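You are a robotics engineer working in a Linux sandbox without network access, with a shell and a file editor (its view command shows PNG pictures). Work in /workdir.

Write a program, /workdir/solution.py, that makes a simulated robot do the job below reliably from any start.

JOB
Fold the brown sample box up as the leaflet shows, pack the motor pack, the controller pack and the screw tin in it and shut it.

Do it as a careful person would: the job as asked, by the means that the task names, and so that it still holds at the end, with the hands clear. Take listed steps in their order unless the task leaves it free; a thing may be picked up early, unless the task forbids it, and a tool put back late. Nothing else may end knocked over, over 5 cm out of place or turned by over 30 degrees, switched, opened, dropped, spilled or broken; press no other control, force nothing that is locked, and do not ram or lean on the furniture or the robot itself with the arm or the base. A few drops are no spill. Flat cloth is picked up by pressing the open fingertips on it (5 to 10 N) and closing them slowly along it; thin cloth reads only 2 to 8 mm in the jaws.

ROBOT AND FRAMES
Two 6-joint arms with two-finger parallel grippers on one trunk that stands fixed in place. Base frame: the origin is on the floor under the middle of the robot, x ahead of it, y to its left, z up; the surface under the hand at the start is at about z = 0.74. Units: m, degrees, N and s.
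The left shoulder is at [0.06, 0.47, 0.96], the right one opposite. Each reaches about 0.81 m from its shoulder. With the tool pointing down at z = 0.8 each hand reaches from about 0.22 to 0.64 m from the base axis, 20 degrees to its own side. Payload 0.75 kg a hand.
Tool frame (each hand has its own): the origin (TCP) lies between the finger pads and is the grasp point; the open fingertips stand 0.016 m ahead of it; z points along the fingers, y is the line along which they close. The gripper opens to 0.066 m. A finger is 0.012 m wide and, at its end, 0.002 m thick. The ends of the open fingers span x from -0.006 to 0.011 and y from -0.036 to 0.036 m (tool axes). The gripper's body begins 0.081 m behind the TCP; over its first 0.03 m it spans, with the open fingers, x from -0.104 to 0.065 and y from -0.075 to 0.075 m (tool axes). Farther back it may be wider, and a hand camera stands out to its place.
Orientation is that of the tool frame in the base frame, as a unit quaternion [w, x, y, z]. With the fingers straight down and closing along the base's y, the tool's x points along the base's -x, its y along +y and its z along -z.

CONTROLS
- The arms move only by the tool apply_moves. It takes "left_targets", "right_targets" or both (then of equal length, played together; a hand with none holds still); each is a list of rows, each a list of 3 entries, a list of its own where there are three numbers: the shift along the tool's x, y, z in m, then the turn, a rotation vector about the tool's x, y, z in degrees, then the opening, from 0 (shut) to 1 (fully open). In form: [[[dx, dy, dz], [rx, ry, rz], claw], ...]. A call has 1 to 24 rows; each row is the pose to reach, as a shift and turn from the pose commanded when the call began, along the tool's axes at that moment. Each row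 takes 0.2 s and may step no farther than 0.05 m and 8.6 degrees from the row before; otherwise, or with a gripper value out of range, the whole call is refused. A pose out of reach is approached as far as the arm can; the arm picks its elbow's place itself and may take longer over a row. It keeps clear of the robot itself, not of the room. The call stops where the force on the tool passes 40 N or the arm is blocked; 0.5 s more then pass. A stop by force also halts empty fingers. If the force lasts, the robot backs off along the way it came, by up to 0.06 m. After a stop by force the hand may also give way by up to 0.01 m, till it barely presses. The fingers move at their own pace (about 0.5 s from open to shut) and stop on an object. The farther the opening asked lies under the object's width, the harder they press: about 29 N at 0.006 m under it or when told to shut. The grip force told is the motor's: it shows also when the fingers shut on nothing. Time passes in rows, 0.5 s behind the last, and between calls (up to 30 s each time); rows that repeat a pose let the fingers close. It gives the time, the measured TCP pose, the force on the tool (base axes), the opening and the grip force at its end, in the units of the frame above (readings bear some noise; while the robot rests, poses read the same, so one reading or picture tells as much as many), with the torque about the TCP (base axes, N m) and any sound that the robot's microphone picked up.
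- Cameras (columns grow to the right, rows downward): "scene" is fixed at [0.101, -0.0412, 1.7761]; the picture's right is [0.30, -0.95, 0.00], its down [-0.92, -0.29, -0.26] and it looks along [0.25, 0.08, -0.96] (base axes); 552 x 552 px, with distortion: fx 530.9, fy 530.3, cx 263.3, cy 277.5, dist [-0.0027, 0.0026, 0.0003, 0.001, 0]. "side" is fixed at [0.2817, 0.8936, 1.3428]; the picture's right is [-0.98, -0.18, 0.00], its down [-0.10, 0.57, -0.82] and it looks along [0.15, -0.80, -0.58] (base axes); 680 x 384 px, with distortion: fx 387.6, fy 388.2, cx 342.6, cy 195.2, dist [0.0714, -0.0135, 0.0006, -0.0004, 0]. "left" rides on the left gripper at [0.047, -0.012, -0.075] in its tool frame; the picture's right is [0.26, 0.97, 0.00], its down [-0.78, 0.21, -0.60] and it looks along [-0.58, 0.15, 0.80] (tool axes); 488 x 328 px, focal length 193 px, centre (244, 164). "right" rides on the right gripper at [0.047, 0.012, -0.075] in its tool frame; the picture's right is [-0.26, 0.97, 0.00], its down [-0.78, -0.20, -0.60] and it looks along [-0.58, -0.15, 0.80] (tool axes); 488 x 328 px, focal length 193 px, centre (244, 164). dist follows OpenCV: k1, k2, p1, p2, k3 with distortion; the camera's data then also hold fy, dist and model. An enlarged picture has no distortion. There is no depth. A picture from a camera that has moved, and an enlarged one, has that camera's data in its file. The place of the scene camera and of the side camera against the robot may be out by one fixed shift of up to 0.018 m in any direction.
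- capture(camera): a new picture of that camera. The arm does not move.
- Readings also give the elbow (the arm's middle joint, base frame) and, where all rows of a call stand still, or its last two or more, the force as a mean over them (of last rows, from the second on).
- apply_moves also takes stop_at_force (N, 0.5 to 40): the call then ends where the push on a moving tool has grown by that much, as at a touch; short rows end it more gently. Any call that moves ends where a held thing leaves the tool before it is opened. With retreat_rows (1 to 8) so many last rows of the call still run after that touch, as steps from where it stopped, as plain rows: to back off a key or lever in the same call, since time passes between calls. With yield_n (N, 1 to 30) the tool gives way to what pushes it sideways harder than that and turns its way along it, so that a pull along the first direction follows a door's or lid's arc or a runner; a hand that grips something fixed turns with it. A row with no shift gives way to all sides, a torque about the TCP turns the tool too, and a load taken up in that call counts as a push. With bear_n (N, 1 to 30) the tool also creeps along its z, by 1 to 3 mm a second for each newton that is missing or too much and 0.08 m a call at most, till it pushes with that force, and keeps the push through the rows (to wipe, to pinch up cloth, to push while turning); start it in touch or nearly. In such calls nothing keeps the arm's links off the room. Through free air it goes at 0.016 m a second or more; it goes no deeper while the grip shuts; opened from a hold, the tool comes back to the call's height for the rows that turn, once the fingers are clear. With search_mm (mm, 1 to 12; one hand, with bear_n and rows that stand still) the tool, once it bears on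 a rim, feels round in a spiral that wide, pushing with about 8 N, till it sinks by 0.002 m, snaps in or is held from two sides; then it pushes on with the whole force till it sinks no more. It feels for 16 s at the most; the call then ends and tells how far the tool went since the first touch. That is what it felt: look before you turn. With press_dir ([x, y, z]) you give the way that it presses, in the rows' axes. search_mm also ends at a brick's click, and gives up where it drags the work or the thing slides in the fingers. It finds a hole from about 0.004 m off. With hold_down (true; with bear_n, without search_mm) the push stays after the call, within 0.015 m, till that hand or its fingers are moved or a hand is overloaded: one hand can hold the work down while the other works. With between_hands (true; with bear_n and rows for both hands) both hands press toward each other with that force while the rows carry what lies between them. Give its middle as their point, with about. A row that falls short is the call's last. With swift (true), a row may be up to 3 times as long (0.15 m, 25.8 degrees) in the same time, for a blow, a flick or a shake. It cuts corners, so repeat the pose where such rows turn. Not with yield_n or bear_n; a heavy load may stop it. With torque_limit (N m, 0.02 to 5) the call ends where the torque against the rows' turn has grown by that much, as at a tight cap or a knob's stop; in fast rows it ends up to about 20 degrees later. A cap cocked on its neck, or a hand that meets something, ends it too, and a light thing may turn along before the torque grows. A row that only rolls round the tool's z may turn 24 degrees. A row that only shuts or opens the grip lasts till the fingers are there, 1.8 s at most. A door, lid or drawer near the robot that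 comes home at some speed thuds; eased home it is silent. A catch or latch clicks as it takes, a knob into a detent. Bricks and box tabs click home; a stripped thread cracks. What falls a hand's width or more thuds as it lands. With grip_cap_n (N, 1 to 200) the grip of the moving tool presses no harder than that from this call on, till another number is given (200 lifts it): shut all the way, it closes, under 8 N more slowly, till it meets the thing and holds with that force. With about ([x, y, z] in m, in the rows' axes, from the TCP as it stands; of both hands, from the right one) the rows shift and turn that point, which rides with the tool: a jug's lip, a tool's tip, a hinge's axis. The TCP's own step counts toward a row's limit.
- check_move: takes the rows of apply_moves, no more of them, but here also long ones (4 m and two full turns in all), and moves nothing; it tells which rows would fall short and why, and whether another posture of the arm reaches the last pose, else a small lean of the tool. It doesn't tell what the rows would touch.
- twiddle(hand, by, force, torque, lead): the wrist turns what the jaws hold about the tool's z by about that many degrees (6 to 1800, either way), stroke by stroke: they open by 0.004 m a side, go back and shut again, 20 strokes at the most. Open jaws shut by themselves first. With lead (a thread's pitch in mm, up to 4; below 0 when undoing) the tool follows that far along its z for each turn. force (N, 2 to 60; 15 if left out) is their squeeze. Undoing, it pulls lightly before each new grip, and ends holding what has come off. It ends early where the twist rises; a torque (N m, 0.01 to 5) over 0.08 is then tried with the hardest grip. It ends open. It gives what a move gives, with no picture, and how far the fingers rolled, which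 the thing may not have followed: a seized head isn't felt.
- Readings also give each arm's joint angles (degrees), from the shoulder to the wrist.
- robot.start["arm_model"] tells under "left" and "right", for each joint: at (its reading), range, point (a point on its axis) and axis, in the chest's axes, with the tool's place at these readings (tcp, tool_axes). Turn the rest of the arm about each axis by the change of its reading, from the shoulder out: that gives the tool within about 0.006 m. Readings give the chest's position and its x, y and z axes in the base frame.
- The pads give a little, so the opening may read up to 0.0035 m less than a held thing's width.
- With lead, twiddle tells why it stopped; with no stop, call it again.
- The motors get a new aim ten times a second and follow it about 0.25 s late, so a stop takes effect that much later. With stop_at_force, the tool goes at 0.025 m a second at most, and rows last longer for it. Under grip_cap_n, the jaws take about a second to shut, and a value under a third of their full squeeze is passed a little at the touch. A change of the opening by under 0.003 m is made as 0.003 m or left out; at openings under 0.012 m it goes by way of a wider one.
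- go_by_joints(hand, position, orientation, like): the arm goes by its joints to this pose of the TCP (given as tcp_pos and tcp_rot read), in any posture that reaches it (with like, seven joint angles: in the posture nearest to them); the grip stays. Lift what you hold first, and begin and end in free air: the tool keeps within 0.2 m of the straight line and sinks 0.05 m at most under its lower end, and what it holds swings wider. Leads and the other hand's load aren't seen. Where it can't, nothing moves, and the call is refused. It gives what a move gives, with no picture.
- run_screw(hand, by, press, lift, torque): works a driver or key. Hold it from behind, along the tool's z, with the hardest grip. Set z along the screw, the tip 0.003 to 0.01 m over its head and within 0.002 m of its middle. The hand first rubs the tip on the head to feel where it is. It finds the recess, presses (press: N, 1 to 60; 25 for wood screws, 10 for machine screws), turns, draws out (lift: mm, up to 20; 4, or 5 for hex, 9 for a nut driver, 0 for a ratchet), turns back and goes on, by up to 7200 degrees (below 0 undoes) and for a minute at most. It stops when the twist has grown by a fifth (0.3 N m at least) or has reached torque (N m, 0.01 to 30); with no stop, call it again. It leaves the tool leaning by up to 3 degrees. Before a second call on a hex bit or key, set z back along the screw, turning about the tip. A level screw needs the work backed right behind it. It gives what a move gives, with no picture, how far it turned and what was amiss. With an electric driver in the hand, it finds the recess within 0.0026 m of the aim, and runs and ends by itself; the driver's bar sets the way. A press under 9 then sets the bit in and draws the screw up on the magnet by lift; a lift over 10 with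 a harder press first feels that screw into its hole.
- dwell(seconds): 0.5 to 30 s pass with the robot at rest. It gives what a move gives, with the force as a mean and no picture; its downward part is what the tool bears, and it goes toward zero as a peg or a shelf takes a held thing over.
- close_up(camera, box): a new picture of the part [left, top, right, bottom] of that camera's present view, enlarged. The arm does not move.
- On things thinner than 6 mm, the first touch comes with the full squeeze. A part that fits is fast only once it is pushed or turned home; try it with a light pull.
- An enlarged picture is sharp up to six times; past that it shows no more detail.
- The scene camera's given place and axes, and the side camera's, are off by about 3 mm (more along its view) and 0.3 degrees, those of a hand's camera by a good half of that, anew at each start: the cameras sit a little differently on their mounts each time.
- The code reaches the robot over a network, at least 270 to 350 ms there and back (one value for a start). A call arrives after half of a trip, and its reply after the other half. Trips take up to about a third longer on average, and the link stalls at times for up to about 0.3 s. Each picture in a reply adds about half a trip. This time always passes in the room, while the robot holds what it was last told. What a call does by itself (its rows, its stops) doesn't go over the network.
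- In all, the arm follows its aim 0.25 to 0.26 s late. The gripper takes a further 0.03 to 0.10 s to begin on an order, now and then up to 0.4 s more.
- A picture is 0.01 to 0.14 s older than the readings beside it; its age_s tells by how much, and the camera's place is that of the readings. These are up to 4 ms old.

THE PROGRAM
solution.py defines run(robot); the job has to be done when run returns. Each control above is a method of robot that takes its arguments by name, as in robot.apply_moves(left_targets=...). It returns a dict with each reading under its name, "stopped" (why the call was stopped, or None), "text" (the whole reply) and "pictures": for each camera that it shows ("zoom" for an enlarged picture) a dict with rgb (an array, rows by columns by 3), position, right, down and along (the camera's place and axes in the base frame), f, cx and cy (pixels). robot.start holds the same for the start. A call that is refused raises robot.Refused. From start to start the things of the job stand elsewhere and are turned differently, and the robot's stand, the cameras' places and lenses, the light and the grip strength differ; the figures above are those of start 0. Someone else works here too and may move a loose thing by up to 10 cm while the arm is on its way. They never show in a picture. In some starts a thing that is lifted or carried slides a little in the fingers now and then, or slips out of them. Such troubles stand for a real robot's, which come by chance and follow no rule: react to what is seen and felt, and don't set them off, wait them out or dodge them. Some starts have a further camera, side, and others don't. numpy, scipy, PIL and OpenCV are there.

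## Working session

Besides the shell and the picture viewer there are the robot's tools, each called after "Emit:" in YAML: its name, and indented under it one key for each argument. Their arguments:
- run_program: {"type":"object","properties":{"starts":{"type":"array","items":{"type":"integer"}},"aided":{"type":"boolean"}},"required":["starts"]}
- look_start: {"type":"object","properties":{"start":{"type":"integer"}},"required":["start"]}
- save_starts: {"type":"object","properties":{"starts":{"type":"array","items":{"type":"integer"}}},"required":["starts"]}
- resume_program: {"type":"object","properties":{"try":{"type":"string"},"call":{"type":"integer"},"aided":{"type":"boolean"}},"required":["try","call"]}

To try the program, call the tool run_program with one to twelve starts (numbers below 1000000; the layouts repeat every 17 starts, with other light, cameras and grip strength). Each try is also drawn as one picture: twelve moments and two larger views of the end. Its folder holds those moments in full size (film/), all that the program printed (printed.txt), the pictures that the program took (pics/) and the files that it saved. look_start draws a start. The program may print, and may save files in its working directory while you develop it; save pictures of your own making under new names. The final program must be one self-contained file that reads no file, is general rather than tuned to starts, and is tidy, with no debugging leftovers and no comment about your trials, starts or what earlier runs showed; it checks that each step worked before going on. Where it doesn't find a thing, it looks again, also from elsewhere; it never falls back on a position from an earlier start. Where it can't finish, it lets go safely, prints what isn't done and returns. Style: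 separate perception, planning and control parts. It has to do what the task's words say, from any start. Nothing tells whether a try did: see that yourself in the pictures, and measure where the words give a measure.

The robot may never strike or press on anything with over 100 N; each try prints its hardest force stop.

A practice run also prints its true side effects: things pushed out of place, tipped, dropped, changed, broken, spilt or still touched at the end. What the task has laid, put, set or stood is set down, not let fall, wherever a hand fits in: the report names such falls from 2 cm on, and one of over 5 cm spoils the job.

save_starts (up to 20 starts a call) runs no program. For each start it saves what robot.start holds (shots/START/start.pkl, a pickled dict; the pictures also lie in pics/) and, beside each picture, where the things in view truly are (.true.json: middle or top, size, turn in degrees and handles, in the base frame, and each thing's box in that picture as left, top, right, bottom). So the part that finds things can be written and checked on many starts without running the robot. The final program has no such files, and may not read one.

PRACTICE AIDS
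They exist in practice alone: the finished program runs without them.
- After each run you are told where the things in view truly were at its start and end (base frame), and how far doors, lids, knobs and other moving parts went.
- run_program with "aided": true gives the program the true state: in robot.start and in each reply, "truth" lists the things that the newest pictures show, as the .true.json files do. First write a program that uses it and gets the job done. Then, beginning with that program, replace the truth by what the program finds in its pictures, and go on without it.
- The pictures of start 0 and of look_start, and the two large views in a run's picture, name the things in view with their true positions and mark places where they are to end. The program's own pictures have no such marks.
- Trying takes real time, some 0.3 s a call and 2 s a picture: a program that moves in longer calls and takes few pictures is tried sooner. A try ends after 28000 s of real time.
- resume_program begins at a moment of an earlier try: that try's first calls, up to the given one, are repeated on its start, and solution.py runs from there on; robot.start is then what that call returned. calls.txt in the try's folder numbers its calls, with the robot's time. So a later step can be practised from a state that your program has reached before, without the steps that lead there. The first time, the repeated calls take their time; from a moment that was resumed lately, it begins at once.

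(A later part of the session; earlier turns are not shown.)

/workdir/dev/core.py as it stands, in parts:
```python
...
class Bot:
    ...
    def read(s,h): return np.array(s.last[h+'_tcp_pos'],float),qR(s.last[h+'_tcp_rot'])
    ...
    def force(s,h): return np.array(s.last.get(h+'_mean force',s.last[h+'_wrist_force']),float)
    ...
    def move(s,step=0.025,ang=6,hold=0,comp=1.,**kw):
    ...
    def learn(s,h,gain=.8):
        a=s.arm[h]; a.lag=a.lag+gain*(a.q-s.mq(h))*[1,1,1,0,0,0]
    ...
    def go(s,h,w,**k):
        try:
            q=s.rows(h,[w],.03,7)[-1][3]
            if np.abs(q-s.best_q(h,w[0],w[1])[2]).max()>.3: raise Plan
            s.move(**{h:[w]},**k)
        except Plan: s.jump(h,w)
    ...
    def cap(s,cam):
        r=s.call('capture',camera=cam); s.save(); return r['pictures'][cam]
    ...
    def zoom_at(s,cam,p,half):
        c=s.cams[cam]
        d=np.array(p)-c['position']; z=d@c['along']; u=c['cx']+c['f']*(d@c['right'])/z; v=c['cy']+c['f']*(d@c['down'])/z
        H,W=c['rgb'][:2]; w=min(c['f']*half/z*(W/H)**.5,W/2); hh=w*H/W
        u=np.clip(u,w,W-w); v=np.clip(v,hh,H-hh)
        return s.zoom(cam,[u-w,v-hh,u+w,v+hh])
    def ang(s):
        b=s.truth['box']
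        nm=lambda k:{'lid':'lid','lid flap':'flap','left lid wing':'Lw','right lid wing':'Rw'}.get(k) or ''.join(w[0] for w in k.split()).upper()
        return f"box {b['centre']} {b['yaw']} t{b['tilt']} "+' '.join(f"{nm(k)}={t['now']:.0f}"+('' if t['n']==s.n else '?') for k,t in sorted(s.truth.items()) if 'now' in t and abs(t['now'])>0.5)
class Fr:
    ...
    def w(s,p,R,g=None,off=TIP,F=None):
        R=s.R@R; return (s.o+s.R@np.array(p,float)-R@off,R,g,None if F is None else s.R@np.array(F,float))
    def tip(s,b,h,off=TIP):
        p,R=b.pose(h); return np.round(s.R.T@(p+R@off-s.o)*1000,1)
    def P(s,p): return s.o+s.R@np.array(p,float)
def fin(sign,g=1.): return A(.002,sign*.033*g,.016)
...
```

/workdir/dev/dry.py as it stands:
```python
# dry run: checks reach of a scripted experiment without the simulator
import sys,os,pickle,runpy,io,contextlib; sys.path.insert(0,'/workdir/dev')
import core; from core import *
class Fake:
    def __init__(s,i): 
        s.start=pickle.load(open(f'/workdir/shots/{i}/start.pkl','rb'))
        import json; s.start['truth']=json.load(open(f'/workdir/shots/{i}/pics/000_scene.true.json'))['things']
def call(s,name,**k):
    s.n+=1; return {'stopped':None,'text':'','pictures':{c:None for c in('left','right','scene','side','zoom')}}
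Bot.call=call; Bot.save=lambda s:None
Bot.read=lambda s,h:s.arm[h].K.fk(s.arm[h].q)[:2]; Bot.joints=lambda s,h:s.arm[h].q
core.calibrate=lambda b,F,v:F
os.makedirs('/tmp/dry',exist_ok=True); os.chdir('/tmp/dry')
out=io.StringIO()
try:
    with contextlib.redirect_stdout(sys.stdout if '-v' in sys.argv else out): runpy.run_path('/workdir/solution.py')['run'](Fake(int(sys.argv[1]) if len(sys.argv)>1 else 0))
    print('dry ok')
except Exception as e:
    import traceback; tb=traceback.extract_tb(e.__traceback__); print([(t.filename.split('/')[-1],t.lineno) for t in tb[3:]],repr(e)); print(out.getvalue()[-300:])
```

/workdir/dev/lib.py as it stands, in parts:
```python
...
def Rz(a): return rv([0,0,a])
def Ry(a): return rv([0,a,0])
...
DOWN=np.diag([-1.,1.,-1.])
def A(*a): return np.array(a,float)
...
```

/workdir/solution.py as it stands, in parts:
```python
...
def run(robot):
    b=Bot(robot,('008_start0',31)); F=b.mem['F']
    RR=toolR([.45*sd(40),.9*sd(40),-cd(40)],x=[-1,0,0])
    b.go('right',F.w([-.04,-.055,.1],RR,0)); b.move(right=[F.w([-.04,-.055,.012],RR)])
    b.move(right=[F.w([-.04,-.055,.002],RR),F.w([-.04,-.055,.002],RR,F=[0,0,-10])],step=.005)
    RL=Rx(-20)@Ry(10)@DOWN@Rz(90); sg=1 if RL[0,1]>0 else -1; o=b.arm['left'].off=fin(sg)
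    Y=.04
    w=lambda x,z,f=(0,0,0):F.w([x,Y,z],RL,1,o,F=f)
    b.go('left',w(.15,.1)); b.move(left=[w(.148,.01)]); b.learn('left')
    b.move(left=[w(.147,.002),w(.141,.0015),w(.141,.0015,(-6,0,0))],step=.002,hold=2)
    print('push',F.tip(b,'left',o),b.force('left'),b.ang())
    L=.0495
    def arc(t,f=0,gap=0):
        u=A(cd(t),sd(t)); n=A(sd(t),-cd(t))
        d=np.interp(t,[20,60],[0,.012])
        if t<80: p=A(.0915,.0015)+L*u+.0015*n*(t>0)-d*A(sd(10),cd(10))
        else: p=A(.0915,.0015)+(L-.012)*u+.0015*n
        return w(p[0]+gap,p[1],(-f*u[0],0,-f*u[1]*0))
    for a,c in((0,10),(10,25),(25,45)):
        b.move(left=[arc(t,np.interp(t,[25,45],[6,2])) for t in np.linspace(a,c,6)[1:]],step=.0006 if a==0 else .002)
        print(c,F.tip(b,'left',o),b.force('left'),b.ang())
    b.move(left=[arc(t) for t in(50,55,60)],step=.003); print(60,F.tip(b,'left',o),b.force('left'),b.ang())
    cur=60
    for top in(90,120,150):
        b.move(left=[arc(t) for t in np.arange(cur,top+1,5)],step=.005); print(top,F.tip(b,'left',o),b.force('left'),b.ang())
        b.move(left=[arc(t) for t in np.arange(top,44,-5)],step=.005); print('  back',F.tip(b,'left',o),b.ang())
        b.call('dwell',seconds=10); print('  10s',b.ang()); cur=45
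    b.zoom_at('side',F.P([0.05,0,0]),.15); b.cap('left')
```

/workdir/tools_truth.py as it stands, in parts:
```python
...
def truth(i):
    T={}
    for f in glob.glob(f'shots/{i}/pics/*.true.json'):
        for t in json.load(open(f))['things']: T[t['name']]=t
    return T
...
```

Emit:
resume_program:
  try: "008_start0"
  call: 31
  aided: true

```text
start 0: the program ran to its end; ended at 147 s after 21 calls; force stops 0; side effects: sample box is still touched; picture: runs/011_start0/film.png
truly, at the start (base frame, m): brown sample box middle [0.382, 0.159, 0.741], turned 25.0 degrees; motor pack middle [0.466, -0.169, 0.751], turned -46.0 degrees; brown sample box inside top [0.381, 0.16, 0.743], turned 25.0 degrees; controller pack middle [0.306, -0.26, 0.75], turned -6.0 degrees; screw tin middle [0.634, -0.077, 0.75], turned 50.0 degrees; brown sample box left front ear middle [0.32, 0.017, 0.741], turned to -0.0 degrees (shut 90.0, open 0.0); brown sample box left side middle [0.276, 0.11, 0.741], turned to 0.0 degrees (shut 90.0, open 0.0); brown sample box front wall middle [0.424, 0.067, 0.741], turned to -0.0 degrees (shut 90.0, open 0.0); brown sample box wall top middle [0.436, 0.041, 0.741], turned to -0.0 degrees (shut 90.0, open 0.0); brown sample box inner wall middle [0.448, 0.016, 0.741], turned to -0.0 degrees (shut 90.0, open 0.0); brown sample box left back ear middle [0.234, 0.201, 0.741], turned to 0.0 degrees (shut 90.0, open 0.0); brown sample box back wall middle [0.339, 0.25, 0.741], turned to -0.0 degrees (shut 90.0, open 0.0); brown sample box right front ear middle [0.53, 0.114, 0.741], turned to -0.0 degrees (shut 90.0, open 0.0); brown sample box right side middle [0.487, 0.207, 0.741], turned to 0.0 degrees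 (shut 90.0, open 0.0); brown sample box right back ear middle [0.445, 0.299, 0.741], turned to 0.0 degrees (shut 90.0, open 0.0); brown sample box left lid wing middle [0.202, 0.296, 0.741], turned to 0.0 degrees (shut 90.0, open 0.0)
truly, at the end (base frame, m): brown sample box middle [0.376, 0.161, 0.741], turned 28.0 degrees; motor pack middle [0.466, -0.169, 0.751], turned -46.0 degrees; brown sample box inside top [0.376, 0.162, 0.743], turned 28.0 degrees; controller pack middle [0.306, -0.26, 0.75], turned -6.0 degrees; screw tin middle [0.634, -0.077, 0.75], turned 50.0 degrees; brown sample box front wall middle [0.424, 0.071, 0.742], turned to 0.0 degrees (shut 90.0, open 0.0); brown sample box right side middle [0.479, 0.215, 0.741], turned to -0.0 degrees (shut 90.0, open 0.0); brown sample box wall top middle [0.437, 0.047, 0.742], turned to -0.0 degrees (shut 90.0, open 0.0); brown sample box right back ear middle [0.432, 0.304, 0.742], turned to 0.0 degrees (shut 90.0, open 0.0); brown sample box left front ear middle [0.322, 0.016, 0.742], turned to 0.0 degrees (shut 90.0, open 0.0); brown sample box left side middle [0.274, 0.106, 0.742], turned to 0.0 degrees (shut 90.0, open 0.0); brown sample box inner wall middle [0.45, 0.022, 0.742], turned to -0.0 degrees (shut 90.0, open 0.0); brown sample box back wall middle [0.329, 0.25, 0.741], turned to 0.0 degrees (shut 90.0, open 0.0); brown sample box right front ear middle [0.527, 0.125, 0.742], turned to 0.0 degrees (shut 90.0, open 0.0); brown sample box right lid wing middle [0.376, 0.387, 0.742], turned to 0.0 degrees (shut 90.0, open 0.0); brown sample box left back ear middle [0.227, 0.195, 0.742], turned to 0.0 degrees (shut 90.0, open 0.0)
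truly, parts that move: brown sample box left front ear turns from 90 (shut) to 0 (open) degrees: -0 at the start, -0 to -0 on the way, 0 at the end; brown sample box left side turns from 90 (shut) to 0 (open) degrees: 0 at the start, 0 to 0 on the way, 0 at the end; brown sample box front wall turns from 90 (shut) to 0 (open) degrees: -0 at the start, -0 to -0 on the way, 0 at the end; brown sample box wall top turns from 90 (shut) to 0 (open) degrees: -0 at the start, -0 to -0 on the way, -0 at the end; brown sample box inner wall turns from 90 (shut) to 0 (open) degrees: -0 at the start, -0 to -0 on the way, -0 at the end; brown sample box left back ear turns from 90 (shut) to 0 (open) degrees: 0 at the start, 0 to 0 on the way, 0 at the end; brown sample box back wall turns from 90 (shut) to 0 (open) degrees: -0 at the start, -0 to -0 on the way, 0 at the end; brown sample box right front ear turns from 90 (shut) to 0 (open) degrees: -0 at the start, -0 to -0 on the way, 0 at the end
push [138.4  39.7   3.2] [6.36 0.78 0.66] box [0.38, 0.159, 0.741] 26.0 t0 
10 [134.   41.9   4.1] [ 6.6  0.2 -2.5] box [0.376, 0.16, 0.741] 28.0 t0 
25 [124.4  38.9  14. ] [ 3.4 -0.4 -3.5] box [0.376, 0.16, 0.741] 28.0 t0 
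45 [123.5  39.5  26.2] [ 3.2 -0.1 -3. ] box [0.376, 0.16, 0.741] 28.0 t0 
60 [116.6  39.2  31.5] [ 3.6 -1.3 -2.5] box [0.376, 0.16, 0.741] 28.0 t0 
90 [94.2 39.3 38.5] [ 3.8 -0.7 -1.9] box [0.376, 0.16, 0.741] 28.0 t0 
  back [126.9  39.6  28.1] box [0.376, 0.16, 0.741] 28.0 t0 
  10s box [0.376, 0.161, 0.741] 28.0 t0 
120 [75.2 38.5 35. ] [ 3.4 -2.1 -2.2] box [0.376, 0.161, 0.741] 28.0 t0 
  back [127.5  39.2  27.5] box [0.376, 0.161, 0.741] 28.0 t0 
  10s box [0.376, 0.161, 0.741] 28.0 t0 
150 [60.6 39.5 20.6] [1.3 0.3 1.4] box [0.376, 0.161, 0.741] 28.0 t0 
  back [126.2  41.   27.6] box [0.376, 0.161, 0.741] 28.0 t0 
  10s box [0.376, 0.161, 0.741] 28.0 t0
```

```bash
cd /workdir; python3 - <<'E'
s=open('solution.py').read()
s=s.replace("Y=.04","Y=-.045").replace("[-.04,-.055,","[-.04,-.05,").replace("F=[0,0,-10]","F=[0,0,-14]")
s=s.replace("b.move(left=[w(.147,.002),w(.141,.0015),w(.141,.0015,(-6,0,0))],step=.002,hold=2)","b.move(left=[w(.145,.002),w(.144,.001,(0,0,-3))],step=.002,hold=2); print('touch',F.tip(b,'left',o),b.force('left'))\n    b.move(left=[w(.141,.0005,(0,0,-2)),w(.141,.0005,(-6,0,-2))],step=.001,hold=2)")
s=s.replace("    cur=60\n","    cur=60\n    if b.truth['right side']['now']<20: return\n")
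open('solution.py','w').write(s)
E
python3 dev/dry.py 0
```

```text
dry ok
```

Emit:
resume_program:
  try: "008_start0"
  call: 31
  aided: true

```text
start 0: the program ran to its end; ended at 92 s after 11 calls; force stops 0; side effects: sample box is still touched; picture: runs/012_start0/film.png
truly, at the start (base frame, m): brown sample box middle [0.382, 0.159, 0.741], turned 25.0 degrees; motor pack middle [0.466, -0.169, 0.751], turned -46.0 degrees; brown sample box inside top [0.381, 0.16, 0.743], turned 25.0 degrees; controller pack middle [0.306, -0.26, 0.75], turned -6.0 degrees; screw tin middle [0.634, -0.077, 0.75], turned 50.0 degrees; brown sample box left front ear middle [0.32, 0.017, 0.741], turned to -0.0 degrees (shut 90.0, open 0.0); brown sample box left side middle [0.276, 0.11, 0.741], turned to 0.0 degrees (shut 90.0, open 0.0); brown sample box front wall middle [0.424, 0.067, 0.741], turned to -0.0 degrees (shut 90.0, open 0.0); brown sample box wall top middle [0.436, 0.041, 0.741], turned to -0.0 degrees (shut 90.0, open 0.0); brown sample box inner wall middle [0.448, 0.016, 0.741], turned to -0.0 degrees (shut 90.0, open 0.0); brown sample box left back ear middle [0.234, 0.201, 0.741], turned to 0.0 degrees (shut 90.0, open 0.0); brown sample box back wall middle [0.339, 0.25, 0.741], turned to -0.0 degrees (shut 90.0, open 0.0); brown sample box right front ear middle [0.53, 0.114, 0.741], turned to -0.0 degrees (shut 90.0, open 0.0); brown sample box right side middle [0.487, 0.207, 0.741], turned to 0.0 degrees (shut 90.0, open 0.0); brown sample box right back ear middle [0.445, 0.299, 0.741], turned to 0.0 degrees (shut 90.0, open 0.0); brown sample box left lid wing middle [0.202, 0.296, 0.741], turned to 0.0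 degrees (shut 90.0, open 0.0)
truly, at the end (base frame, m): brown sample box middle [0.38, 0.159, 0.741], turned 26.0 degrees; motor pack middle [0.466, -0.169, 0.751], turned -46.0 degrees; brown sample box inside top [0.38, 0.161, 0.743], turned 26.0 degrees; controller pack middle [0.306, -0.26, 0.75], turned -6.0 degrees; screw tin middle [0.634, -0.077, 0.75], turned 50.0 degrees; brown sample box front wall middle [0.424, 0.068, 0.742], turned to 0.0 degrees (shut 90.0, open 0.0); brown sample box right side middle [0.485, 0.21, 0.741], turned to -0.0 degrees (shut 90.0, open 0.0); brown sample box wall top middle [0.436, 0.043, 0.742], turned to -0.0 degrees (shut 90.0, open 0.0); brown sample box left front ear middle [0.32, 0.017, 0.742], turned to 0.0 degrees (shut 90.0, open 0.0); brown sample box right front ear middle [0.529, 0.117, 0.742], turned to 0.0 degrees (shut 90.0, open 0.0); brown sample box left side middle [0.276, 0.109, 0.742], turned to 0.0 degrees (shut 90.0, open 0.0); brown sample box inner wall middle [0.448, 0.018, 0.742], turned to -0.0 degrees (shut 90.0, open 0.0); brown sample box right back ear middle [0.442, 0.3, 0.742], turned to 0.0 degrees (shut 90.0, open 0.0); brown sample box back wall middle [0.337, 0.251, 0.741], turned to 0.0 degrees (shut 90.0, open 0.0); brown sample box left back ear middle [0.232, 0.2, 0.742], turned to 0.0 degrees (shut 90.0, open 0.0); brown sample box right lid wing middle [0.389, 0.386, 0.742], turned to 0.0 degrees (shut 90.0, open 0.0)
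truly, parts that move: brown sample box left front ear turns from 90 (shut) to 0 (open) degrees: -0 at the start, -0 to -0 on the way, 0 at the end; brown sample box left side turns from 90 (shut) to 0 (open) degrees: 0 at the start, 0 to 0 on the way, 0 at the end; brown sample box front wall turns from 90 (shut) to 0 (open) degrees: -0 at the start, -0 to -0 on the way, 0 at the end; brown sample box wall top turns from 90 (shut) to 0 (open) degrees: -0 at the start, -0 to -0 on the way, -0 at the end; brown sample box inner wall turns from 90 (shut) to 0 (open) degrees: -0 at the start, -0 to -0 on the way, -0 at the end; brown sample box left back ear turns from 90 (shut) to 0 (open) degrees: 0 at the start, 0 to 0 on the way, 0 at the end; brown sample box back wall turns from 90 (shut) to 0 (open) degrees: -0 at the start, -0 to -0 on the way, 0 at the end; brown sample box right front ear turns from 90 (shut) to 0 (open) degrees: -0 at the start, -0 to -0 on the way, 0 at the end
touch [146.5 -44.1   3.4] [-0.3   1.31 10.82]
push [142.1 -43.3   3.7] [7.1  0.77 2.71] box [0.382, 0.159, 0.741] 25.0 t0 
10 [140.3 -39.6   4.6] [ 7.9  1.5 -2.9] box [0.382, 0.159, 0.741] 25.0 t0 RS=1
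25 [138.9 -37.7  13.5] [10.3 -0.1 -4.1] box [0.381, 0.159, 0.741] 26.0 t0 RS=12
45 [120.9 -46.   25.9] [ 4.3 -2.1 -1.4] box [0.38, 0.159, 0.741] 26.0 t0 
60 [115.5 -43.6  30.6] [ 3.2 -0.7 -2.2] box [0.38, 0.159, 0.741] 26.0 t0
```

```bash
cd /workdir; cat > solution.py <<'E'
import sys; sys.path.insert(0,'/workdir/dev')
from core import *
def run(robot):
    b=Bot(robot,('008_start0',31)); F=b.mem['F']; h='left'; Y=.02
    R=lambda phi:Ry(-phi)@DOWN@Rz(90)
    sg=1 if R(0)[0,1]>0 else -1
    def w(xa,z,phi,op,g=None,f=0):
        return F.w([xa,Y,z],R(phi),op/.066 if g is None else g,A(.002,-sg*(op/2+.001),.016),F=[0,0,-f])
    def st(t):
        op=b.last[h+'_opening']; print(b.n,t,'A',F.tip(b,h,A(.002,-sg*(op/2+.001),.016)),'B',F.tip(b,h,A(.002,sg*op/2,.016)),op,b.last[h+'_grasp_force'],b.force(h),b.ang())
    b.arm[h].off=fin(-sg)
    xa=.078
    b.go(h,w(xa,.1,-3,.066)); b.move(left=[w(xa,.012,-3,.066)]); b.learn(h)
    b.move(left=[w(xa,.003,-3,.066),w(xa,.003,-3,.066,f=10)],step=.003,hold=2); st('down')
    b.move(left=[w(xa,.003,-3,.062,0,f=10)],hold=6,grip_cap_n=6); st('shut')
    op=b.last[h+'_opening']
    for a,c in((-3,5),(5,15),(15,30),(30,45)):
        b.move(left=[w(xa,.003,c,op,0,f=10)],ang=1); st(c); op=b.last[h+'_opening']
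    b.zoom_at('side',F.P([0.1,0,0.02]),.12); b.cap('left')
    b.move(left=[w(xa,.003,45,.066,1,f=10)],hold=3); st('open')
    b.move(left=[w(xa,.003,10,.066,1,f=10)],ang=3); st('back')
    b.call('dwell',seconds=10); st('10s')
E
python3 dev/dry.py 0
```

```text
dry ok
```

Emit:
resume_program:
  try: "008_start0"
  call: 31
  aided: true

```text
start 0: the program ran to its end; ended at 103 s after 13 calls; force stops 0; side effects: sample box is still touched; sample box right side is still touched; picture: runs/013_start0/film.png
truly, at the start (base frame, m): brown sample box middle [0.382, 0.159, 0.741], turned 25.0 degrees; motor pack middle [0.466, -0.169, 0.751], turned -46.0 degrees; brown sample box inside top [0.381, 0.16, 0.743], turned 25.0 degrees; controller pack middle [0.306, -0.26, 0.75], turned -6.0 degrees; screw tin middle [0.634, -0.077, 0.75], turned 50.0 degrees; brown sample box left front ear middle [0.32, 0.017, 0.741], turned to -0.0 degrees (shut 90.0, open 0.0); brown sample box left side middle [0.276, 0.11, 0.741], turned to 0.0 degrees (shut 90.0, open 0.0); brown sample box front wall middle [0.424, 0.067, 0.741], turned to -0.0 degrees (shut 90.0, open 0.0); brown sample box wall top middle [0.436, 0.041, 0.741], turned to -0.0 degrees (shut 90.0, open 0.0); brown sample box inner wall middle [0.448, 0.016, 0.741], turned to -0.0 degrees (shut 90.0, open 0.0); brown sample box left back ear middle [0.234, 0.201, 0.741], turned to 0.0 degrees (shut 90.0, open 0.0); brown sample box back wall middle [0.339, 0.25, 0.741], turned to -0.0 degrees (shut 90.0, open 0.0); brown sample box right front ear middle [0.53, 0.114, 0.741], turned to -0.0 degrees (shut 90.0, open 0.0); brown sample box right side middle [0.487, 0.207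, 0.741], turned to 0.0 degrees (shut 90.0, open 0.0); brown sample box right back ear middle [0.445, 0.299, 0.741], turned to 0.0 degrees (shut 90.0, open 0.0); brown sample box left lid wing middle [0.202, 0.296, 0.741], turned to 0.0 degrees (shut 90.0, open 0.0)
truly, at the end (base frame, m): brown sample box middle [0.373, 0.156, 0.741], turned 25.0 degrees; motor pack middle [0.466, -0.169, 0.751], turned -46.0 degrees; brown sample box inside top [0.372, 0.158, 0.743], turned 25.0 degrees; controller pack middle [0.306, -0.26, 0.75], turned -6.0 degrees; screw tin middle [0.634, -0.077, 0.75], turned 50.0 degrees; brown sample box right side middle [0.478, 0.206, 0.741], turned to 0.0 degrees (shut 90.0, open 0.0); brown sample box right back ear middle [0.434, 0.297, 0.742], turned to 0.1 degrees (shut 90.0, open 0.0); brown sample box right front ear middle [0.522, 0.113, 0.742], turned to 0.2 degrees (shut 90.0, open 0.0); brown sample box back wall middle [0.329, 0.248, 0.741], turned to 0.0 degrees (shut 90.0, open 0.0); brown sample box front wall middle [0.416, 0.065, 0.742], turned to 0.1 degrees (shut 90.0, open 0.0); brown sample box right lid wing middle [0.382, 0.382, 0.742], turned to 0.0 degrees (shut 90.0, open 0.0); brown sample box wall top middle [0.428, 0.039, 0.742], turned to 0.0 degrees (shut 90.0, open 0.0); brown sample box lid middle [0.288, 0.334, 0.742], turned to -0.0 degrees (shut 90.0, open 0.0); brown sample box inner wall middle [0.44, 0.015, 0.742], turned to -0.0 degrees (shut 90.0, open 0.0); brown sample box left side middle [0.268, 0.106, 0.742], turned to 0.0 degrees (shut 90.0, open 0.0); brown sample box left back ear middle [0.225, 0.197, 0.742], turned to 0.0 degrees (shut 90.0, open 0.0)
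truly, parts that move: brown sample box left front ear turns from 90 (shut) to 0 (open) degrees: -0 at the start, -0 to -0 on the way, -0 at the end; brown sample box left side turns from 90 (shut) to 0 (open) degrees: 0 at the start, 0 to 0 on the way, 0 at the end; brown sample box front wall turns from 90 (shut) to 0 (open) degrees: -0 at the start, -0 to 0.1 on the way, 0.1 at the end; brown sample box wall top turns from 90 (shut) to 0 (open) degrees: -0 at the start, -0 to -0 on the way, 0 at the end; brown sample box inner wall turns from 90 (shut) to 0 (open) degrees: -0 at the start, -0 to -0 on the way, -0 at the end; brown sample box left back ear turns from 90 (shut) to 0 (open) degrees: 0 at the start, 0 to 0 on the way, 0 at the end; brown sample box back wall turns from 90 (shut) to 0 (open) degrees: -0 at the start, -0 to -0 on the way, 0 at the end; brown sample box right front ear turns from 90 (shut) to 0 (open) degrees: -0 at the start, -0 to 0.2 on the way, 0.2 at the end
34 down A [77.8 19.7  3.8] B [144.6  19.4   0.5] 0.0659 0.1 [-1.69  0.48 15.74] box [0.382, 0.159, 0.741] 25.0 t0 
35 shut A [81.6 21.   3.4] B [139.6  21.2   0.8] 0.057 5.2 [ 5.53 -1.92  5.56] box [0.381, 0.159, 0.741] 25.0 t0 
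36 5 A [81.9 22.7  3.3] B [136.7  23.2   8.1] 0.054 4.9 [ 6.2 -2.   5.4] box [0.379, 0.158, 0.741] 26.0 t0 RS=8
37 15 A [87.9 24.   3.5] B [111.   23.9   9.4] 0.0229 0.1 [ 2.1 -2.   1.7] box [0.383, 0.16, 0.741] 26.0 t0 
38 30 A [89.3 28.2  2.8] B [90.2 28.2  3.3] 0.0 8.3 [1.  0.2 8.7] box [0.376, 0.159, 0.741] 25.0 t0 
39 45 A [89.5 28.7  2.8] B [90.2 28.7  3.5] 0.0 8.3 [ 4.6  1.2 12.8] box [0.376, 0.159, 0.741] 25.0 t0 
42 open A [84.5 26.7  3.1] B [130.8  27.1  49.2] 0.0644 0.0 [-0.38  2.9   8.26] box [0.374, 0.157, 0.741] 25.0 t0 
43 back A [83.6 25.3  2.8] B [148.3  25.7  14.5] 0.0648 0.0 [-1.7  2.5 13.4] box [0.373, 0.156, 0.741] 25.0 t0 
44 10s A [83.5 24.1  2.9] B [148.6  24.6  14.5] 0.0651 0.0 [-0.6   1.61 13.25] box [0.373, 0.156, 0.741] 25.0 t0
```

```bash
cd /workdir; ls; ls runs dev; cat dev/lib.py | head -80; cat dev/kin.py; cat dev/core.py
```

```text
dev
pics
runs
shots
solution.py
start0
tools_truth.py
v
dev:
__pycache__
core.py
dry.py
kin.py
lib.py
mont.py
outline.py
vis.py

runs:
002_start9
003_start9
004_start9
005_start7
005_start9
006_start0
007_start0
007_start9
008_start0
009_start0
010_start0
011_start0
012_start0
013_start0
import numpy as np, pickle, os, json
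from scipy.spatial.transform import Rotation as Rot, Slerp
def qR(q): return Rot.from_quat([q[1],q[2],q[3],q[0]]).as_matrix()
def rv(v): return Rot.from_rotvec(np.radians(v)).as_matrix()
def vr(R): return np.degrees(Rot.from_matrix(R).as_rotvec())
def Rz(a): return rv([0,0,a])
def Ry(a): return rv([0,a,0])
def Rx(a): return rv([a,0,0])
DOWN=np.diag([-1.,1.,-1.])
def A(*a): return np.array(a,float)
np.set_printoptions(precision=4,suppress=True,linewidth=200)
class Bot:
    def __init__(s,robot,resume=None):
        s.r=robot; s.last=robot.start; s.n=0; s.mem={}; s.log=[]
        s.truth={}
        if resume:
            st=pickle.load(open(f'/workdir/runs/{resume[0]}/state.pkl','rb'))
            s.hist={k:v for k,v in st.items() if k<=resume[1]}
            d=pickle.loads(st[resume[1]]); s.cmd=d['cmd']; s.grip=d['grip']; s.mem=d['mem']; s.truth=d['truth']; s.n=resume[1]
        else:
            s.hist={}
            s.cmd={h:s.meas(h) for h in('left','right')}
            s.grip={'left':1.,'right':1.}
        s.take(robot.start)
    def take(s,r):
        for t in r.get('truth') or []:
            t=dict(t); t['n']=s.n; s.truth[t['name'].replace('brown sample box','').strip() or 'box']=t
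    def call(s,name,**k):
        r=getattr(s.r,name)(**k); s.n+=1
        if 'left_tcp_pos' in r: s.last=r
        s.take(r); return r
    def save(s):
        s.hist[s.n]=pickle.dumps(dict(cmd=s.cmd,grip=s.grip,mem=s.mem,truth=s.truth))
        pickle.dump(s.hist,open('state.pkl','wb'))
    def meas(s,h): return np.array(s.last[h+'_tcp_pos'],float),qR(s.last[h+'_tcp_rot'])
    def force(s,h): return np.array(s.last[h+'_wrist_force'],float)
    def rows(s,h,wps,step,ang):
        p,R=s.cmd[h]; g=s.grip[h]; out=[]
        for w in wps:
            q=np.array(w[0],float) if w[0] is not None else p; S=w[1] if w[1] is not None else R
            g2=w[2] if len(w)>2 and w[2] is not None else g
            d=vr(R.T@S)
            n=max(1,int(np.ceil(max(np.linalg.norm(q-p)/step,np.linalg.norm(d)/ang)-1e-9)))
            for i in range(1,n+1): out.append((p+(q-p)*i/n,R@rv(d*i/n),g+(g2-g)*i/n))
            p,R,g=q,S,g2
        return out
    def move(s,step=0.03,ang=7,hold=0,**kw):
        P={h:s.rows(h,kw.pop(h),step,ang) for h in('left','right') if h in kw}
        N=max(len(v) for v in P.values())+hold
        for h in P: P[h]+=[P[h][-1]]*(N-len(P[h]))
        for i in range(0,N,24):
            a={}
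            for h in P:
                p0,R0=s.cmd[h]
                a[h+'_targets']=[[list(map(float,R0.T@(p-p0))),list(map(float,vr(R0.T@R))),float(np.clip(g,0,1))] for p,R,g in P[h][i:i+24]]
            pre={h:(s.cmd[h][0]-s.meas(h)[0]) for h in P}
            r=s.call('apply_moves',**a,**kw)
            for h in P:
                p,R,g=P[h][i:i+24][-1]; s.cmd[h]=(p,R); s.grip[h]=g
            if r['stopped']:
                print('STOP',s.n,r['stopped'])
                for h in P: s.cmd[h]=(s.meas(h)[0]+pre[h],s.meas(h)[1])
                s.save(); return r
            s.save()
        return r
    def settle(s,h,p,R=None,it=2,tol=0.001):
        for _ in range(it):
            m,M=s.meas(h); e=p-m
            dR=np.eye(3) if R is None else R@M.T
            if np.linalg.norm(e)<tol and np.linalg.norm(vr(dR))<0.7: break
            s.move(**{h:[(s.cmd[h][0]+e,dR@s.cmd[h][1])]})
    def cap(s,cam):
        r=s.call('capture',camera=cam); s.save(); return r['pictures'][cam]
    def zoom(s,cam,box):
        r=s.call('close_up',camera=cam,box=[float(b) for b in box]); s.save(); return r['pictures']['zoom']
    def zoom_at(s,cam,p,half):
        c=s.mem.setdefault('cam_'+cam,None) or {k:v for k,v in s.r.start['pictures'][cam].items()}
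        s.mem['cam_'+cam]=c
        d=np.array(p)-c['position']; z=d@c['along']; u=c['cx']+c['f']*(d@c['right'])/z; v=c['cy']+c['f']*(d@c['down'])/z
        H,W=c['rgb'].shape[:2]; w=c['f']*half/z*(W/H)**.5; hh=w*H/W
import numpy as np
from scipy.spatial.transform import Rotation as Rot
IDX=[0,1,3,4,5,6]
def rot(ax,a):
    K=np.array([[0,-ax[2],ax[1]],[ax[2],0,-ax[0]],[-ax[1],ax[0],0]]); return np.eye(3)+np.sin(a)*K+(1-np.cos(a))*K@K
class Kin:
    def __init__(s,m,chest=(0,0,.96)):
        s.q0=np.radians(np.array(m['at'])[IDX]); s.pt=np.array(m['point'])[IDX]+chest; s.ax=np.array(m['axis'])[IDX]; s.ax/=np.linalg.norm(s.ax,axis=1)[:,None]
        s.lim=np.radians(np.array(m['range'])[IDX]); s.p0=np.array(m['tcp'])+chest
        s.R0=Rot.from_matrix(np.array(m['tool_axes']).T).as_matrix()
    def fk(s,q):
        R=np.eye(3); t=np.zeros(3); P=[];X=[]
        for i in range(6):
            P.append(R@s.pt[i]+t); X.append(R@s.ax[i])
            r=rot(s.ax[i],q[i]-s.q0[i]); t=t+R@(s.pt[i]-r@s.pt[i]); R=R@r
        return R@s.p0+t,R@s.R0,np.array(P),np.array(X)
    def jac(s,q):
        p,R,P,X=s.fk(q); return p,R,np.vstack([np.cross(X,p-P).T,X.T])
    def ik(s,p,R,q,it=20):
        q=q.copy()
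        for _ in range(it):
            a,B,J=s.jac(q); e=np.r_[p-a,Rot.from_matrix(R@B.T).as_rotvec()*.2]; J[3:]*=.2
            if np.abs(e).max()<2e-5: break
            q=np.clip(q+np.clip(np.linalg.solve(J.T@J+1e-5*np.eye(6),J.T@e),-.3,.3),s.lim[:,0],s.lim[:,1])
        return q,np.linalg.norm(e)
import numpy as np, pickle
from scipy.spatial.transform import Rotation as Rot
from lib import qR,rv,vr,Rx,Ry,Rz,DOWN,A,unit,toolR,sd,cd
from kin import Kin,IDX
import outline as ol
TIP=A(0.002,0,0.016)
HANDS=('left','right')
def grav(K,q):
    p,R,P,X=K.fk(q); ms=[(1.2,(P[1]+P[2])/2,1),(1.0,(P[2]+P[4])/2,2),(.4,P[4],3),(.9,p-.12*R[:,2],5)]
    return np.array([sum(np.cross(c-P[i],[0,0,-9.8*m])@X[i] for m,c,j in ms if j>=i) for i in range(6)])
GS=np.array([0,.002,.002,.006,.006,0])
KP=np.array([120,220,140,80,80,20.])
class Arm:
    def __init__(s,h,model):
        s.h=h; s.K=Kin(model); s.par=np.zeros(18); s.q=s.K.q0.copy(); s.cmd=None; s.grip=1.; s.trim=np.zeros(3); s.s=np.zeros(6); s.lag=np.zeros(6); s.F=np.zeros(3); s.off=TIP
    def lead(s,q,side,F,comp=1.):
        g=grav(s.K,q); p,R,P,X=s.K.fk(q)
        fr=np.radians([.25,.15+.055*abs(g[1]),.4,.1,.14,.3]); bias=np.radians(-.115)*g*[0,1,1,0,0,0]
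        return q+bias+fr*side*comp+s.lag+np.cross(X,p+R@s.off-P)@F/KP
    def dq(s,q): return s.par[:6]*np.radians(2)+s.par[6:12]*GS*grav(s.K,q)
    def true(s,p,R,q):
        a,B,_,_=s.K.fk(q); c,D,_,_=s.K.fk(q+s.dq(q)); E=D@B.T
        return p+c-a+s.trim,E@R
    def motor(s,p,R,q):
        qt,e=s.K.ik(p-s.trim,R,q+s.dq(q)); qm=qt-s.dq(q); qm=qt-s.dq(qm); a,B,_,_=s.K.fk(qm)
        marg=np.degrees(np.minimum(qm-s.K.lim[:,0],s.K.lim[:,1]-qm)).min()
        return a,B,qm,e,marg
class Plan(Exception): pass
class Bot:
    def __init__(s,robot,resume=None):
        s.r=robot; s.last=robot.start; s.n=0; s.hist={}
        if resume:
            st=pickle.load(open(f'/workdir/runs/{resume[0]}/state.pkl','rb'))
            s.hist={k:v for k,v in st.items() if k<=resume[1]}
            s.arm,s.mem,s.truth=pickle.loads(st[resume[1]]); s.n=resume[1]
            s.cams=pickle.load(open(f'/workdir/runs/{resume[0]}/cams.pkl','rb'))
            if 'left_tcp_pos' not in s.last: s.last=s.mem['last']
        else:
            s.arm={h:Arm(h,robot.start['arm_model'][h]) for h in HANDS}; s.mem={}; s.truth={}
            for h in HANDS: s.arm[h].cmd=s.read(h)
            s.cams={k:{a:(b if a!='rgb' else b.shape) for a,b in v.items()} for k,v in robot.start['pictures'].items()}
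        pickle.dump(s.cams,open('cams.pkl','wb'))
        s.take(robot.start)
    def take(s,r):
        for t in r.get('truth') or []:
            t=dict(t); t['n']=s.n; s.truth[t['name'].replace('brown sample box','').strip() or 'box']=t
    def call(s,name,**k):
        r=getattr(s.r,name)(**k); s.n+=1
        if 'left_tcp_pos' in r: s.last=r; s.mem['last']={k:v for k,v in r.items() if k not in('pictures','truth','text')}
        s.take(r); return r
    def save(s):
        s.hist[s.n]=pickle.dumps((s.arm,s.mem,s.truth)); pickle.dump(s.hist,open('state.pkl','wb'))
    def read(s,h): return np.array(s.last[h+'_tcp_pos'],float),qR(s.last[h+'_tcp_rot'])
    def joints(s,h): return np.radians(np.array(s.last[h+'_joint angles'])[IDX])
    def pose(s,h): return s.arm[h].true(*s.read(h),s.joints(h))
    def aim(s,h): a=s.arm[h]; return a.true(*a.K.fk(a.q)[:2],a.q)
    def force(s,h): return np.array(s.last.get(h+'_mean force',s.last[h+'_wrist_force']),float)
    def rows(s,h,wps,step,ang,comp=1.):
        a=s.arm[h]; p,R=s.aim(h); g=a.grip; out=[]; q=a.q; side=a.s; F=a.F
        for w in wps:
            t=np.array(w[0],float) if w[0] is not None else p; S=w[1] if w[1] is not None else R
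            g2=w[2] if len(w)>2 and w[2] is not None else g
            F2=np.array(w[3],float) if len(w)>3 and w[3] is not None else F
            d=vr(R.T@S)
            n=max(1,int(np.ceil(max(np.linalg.norm(t-p)/step,np.linalg.norm(d)/ang,np.linalg.norm(F2-F)/4)-1e-9)))
            for i in range(1,n+1):
                m,M,q2,e,marg=a.motor(p+(t-p)*i/n,R@rv(d*i/n),q)
                if e>5e-4 or marg<1 or np.abs(q2-q).max()>.7: raise Plan(f'{h} cannot reach {p+(t-p)*i/n} e={e:.4f} q={np.degrees(q2).round()} from {np.degrees(q).round()}')
                side=np.clip(side+(q2-q)/np.radians(.08),-1,1); q=q2; Fi=F+(F2-F)*i/n
                m,M=a.K.fk(a.lead(q,side,Fi,comp))[:2]
                out.append((m,M,g+(g2-g)*i/n,q,side,Fi))
            p,R,g,F=t,S,g2,F2
        return out
    def move(s,step=0.025,ang=6,hold=0,comp=1.,**kw):
        P={h:s.rows(h,kw.pop(h),min(step,.033),min(ang,6.5),comp) for h in HANDS if h in kw}
        N=max(len(v) for v in P.values())+hold
        for h in P: P[h]+=[P[h][-1]]*(N-len(P[h]))
        for i in range(0,N,24):
            a={}
            for h in P:
                p0,R0=s.arm[h].cmd
                a[h+'_targets']=[[list(map(float,R0.T@(p-p0))),list(map(float,vr(R0.T@R))),float(np.clip(g,0,1))] for p,R,g,*_ in P[h][i:i+24]]
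            r=s.call('apply_moves',**a,**kw)
            for h in P:
                a=s.arm[h]; p,R,a.grip,a.q,a.s,a.F=P[h][i:i+24][-1]; a.cmd=(p,R)
            if r['stopped']:
                print('STOP',s.n,r['stopped'])
                for h in P: a=s.arm[h]; a.cmd=s.read(h); a.q=s.mq(h); a.F=np.zeros(3); a.s=np.zeros(6)
                s.save(); return r
            s.save()
        return r
    def mq(s,h): return s.arm[h].K.ik(*s.read(h),s.joints(h))[0]
    def learn(s,h,gain=.8):
        a=s.arm[h]; a.lag=a.lag+gain*(a.q-s.mq(h))*[1,1,1,0,0,0]
    def err(s,h,off=TIP):
        p,R=s.pose(h); c,C=s.aim(h); return np.round((p+R@off-c-C@off)*1000,1)
    def best_q(s,h,p,R):
        a=s.arm[h]; best=None
        for j4 in(0,60,-60):
          for j6 in(-120,0,120):
            m,M,q,e,marg=a.motor(p,R,np.radians([40,20,90,j4,60,j6])); m,M,q,e,marg=a.motor(p,R,q)
            if e<5e-4 and marg>2 and abs(q[0])<2.2:
                c=abs(q[3])+(q[4]<0)*1+.2*abs(q[5])
                if best is None or c<best[0]: best=(c,m,M,q)
        if best is None: raise Plan(f'{h} no posture for {p} {R}')
        return best[1:]
    def jump(s,h,w):
        m,M,q=s.best_q(h,w[0],w[1]); x=Rot.from_matrix(M).as_quat(); d=np.degrees(q)
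        r=s.call('go_by_joints',hand=h,position=list(map(float,m)),orientation=[float(x[i]) for i in(3,0,1,2)],like=[float(v) for v in(d[0],d[1],0,d[2],d[3],d[4],d[5])])
        if r['stopped']: print('JUMP',r['stopped'])
        s.arm[h].cmd=(m,M); s.arm[h].q=q; s.arm[h].s=np.zeros(6); s.save()
        if len(w)>2 and w[2] is not None and abs(w[2]-s.arm[h].grip)>.01: s.move(**{h:[(None,None,w[2])]})
    def go(s,h,w,**k):
        try:
            q=s.rows(h,[w],.03,7)[-1][3]
            if np.abs(q-s.best_q(h,w[0],w[1])[2]).max()>.3: raise Plan
            s.move(**{h:[w]},**k)
        except Plan: s.jump(h,w)
    def settle(s,h,w,it=3,tol=0.0008,mask=(1,1,1)):
        for _ in range(it):
            m,M=s.pose(h); e=(w[0]+w[1]@TIP-m-M@TIP)*mask
            if np.linalg.norm(e)<tol: break
            p,R=s.aim(h); s.move(**{h:[(p+e*.9,R)]})
    def cap(s,cam):
        r=s.call('capture',camera=cam); s.save(); return r['pictures'][cam]
    def zoom(s,cam,box):
        r=s.call('close_up',camera=cam,box=[float(b) for b in box]); s.save(); return r['pictures']['zoom']
    def zoom_at(s,cam,p,half):
        c=s.cams[cam]
        d=np.array(p)-c['position']; z=d@c['along']; u=c['cx']+c['f']*(d@c['right'])/z; v=c['cy']+c['f']*(d@c['down'])/z
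        H,W=c['rgb'][:2]; w=min(c['f']*half/z*(W/H)**.5,W/2); hh=w*H/W
        u=np.clip(u,w,W-w); v=np.clip(v,hh,H-hh)
        return s.zoom(cam,[u-w,v-hh,u+w,v+hh])
    def ang(s):
        b=s.truth['box']
        nm=lambda k:{'lid':'lid','lid flap':'flap','left lid wing':'Lw','right lid wing':'Rw'}.get(k) or ''.join(w[0] for w in k.split()).upper()
        return f"box {b['centre']} {b['yaw']} t{b['tilt']} "+' '.join(f"{nm(k)}={t['now']:.0f}"+('' if t['n']==s.n else '?') for k,t in sorted(s.truth.items()) if 'now' in t and abs(t['now'])>0.5)
class Fr:
    def __init__(s,c,yaw): s.o=A(c[0],c[1],0.74); s.R=Rz(yaw); s.yaw=yaw
    def w(s,p,R,g=None,off=TIP,F=None):
        R=s.R@R; return (s.o+s.R@np.array(p,float)-R@off,R,g,None if F is None else s.R@np.array(F,float))
    def tip(s,b,h,off=TIP):
        p,R=b.pose(h); return np.round(s.R.T@(p+R@off-s.o)*1000,1)
    def P(s,p): return s.o+s.R@np.array(p,float)
def fin(sign,g=1.): return A(.002,sign*.033*g,.016)
def calibrate(b,F,views):
    obs=[]
    for h in HANDS:
        a=b.arm[h]
        for w in views[h]:
            try: b.go(h,w,step=.045,ang=8.3)
            except Plan as e: print(e); continue
            c=b.cap(h); r=ol.fit_cam(c,F.o,F.R)
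            if r is None or r[2]<40 or r[3]>.3: print('bad view',h,r and r[2:4]); continue
            q=b.joints(h); p,R,P,X=a.K.fk(q); J=np.vstack([np.cross(X,c['position']-P).T,X.T])
            M=np.zeros((6,39)); k=18*HANDS.index(h)
            M[:,k:k+18]=np.hstack([J*np.radians(2),J*grav(a.K,q)*GS,np.block([[R*.0015,np.zeros((3,3))],[np.zeros((3,3)),R*np.radians(.2)]])])
            M[0,36]=M[1,37]=-.0005; M[:3,38]=-np.cross([0,0,1],c['position']-F.o)*.006; M[5,38]=-.006
            W=np.linalg.inv(np.linalg.cholesky(r[1]+np.diag([.0004]*3+[.0015]*3)**2)); obs.append((W@M,W@r[0]))
        b.go(h,PARK[h],step=.045,ang=8.3)
    M=np.vstack([o[0] for o in obs]); y=np.concatenate([o[1] for o in obs]); x=np.linalg.solve(M.T@M+np.eye(39),M.T@y)
    print('calib chi',np.mean((y-M@x)**2),len(obs),x.round(1))
    b.arm['left'].par=x[:18]; b.arm['right'].par=x[18:36]
    return Fr(F.o[:2]+x[36:38]*.0005,F.yaw+np.degrees(x[38]*.006))
PARK={'left':(A(.3,.47,1.02),DOWN,1),'right':(A(.32,-.3,1.0),DOWN,1)}
def views(F):
    def v(p,ty,tx,roll): return (A(F.o[0]+p[0],F.o[1]+p[1],.74+p[2]),Rx(ty)@Ry(tx)@DOWN@Rz(roll),1)
    return {'left':[v((-.02,.15,.14),0,0,-70),v((-.03,.1,.1),-15,15,0),v((0,.08,.12),-10,0,90),v((0,.0,.1),-40,10,70),v((-.02,-.05,.1),-45,20,0),v((0,-.06,.13),-30,0,-80),v((.03,.1,.13),-25,-10,-100)],
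            'right':[v((-.02,-.17,.14),10,0,70),v((-.03,-.1,.12),30,15,0),v((0,-.1,.12),25,0,-60),v((0,-.03,.1),45,10,-80),v((-.02,.02,.1),50,20,0),v((0,0,.13),40,0,80),v((.02,-.1,.13),30,-10,100)]}
```

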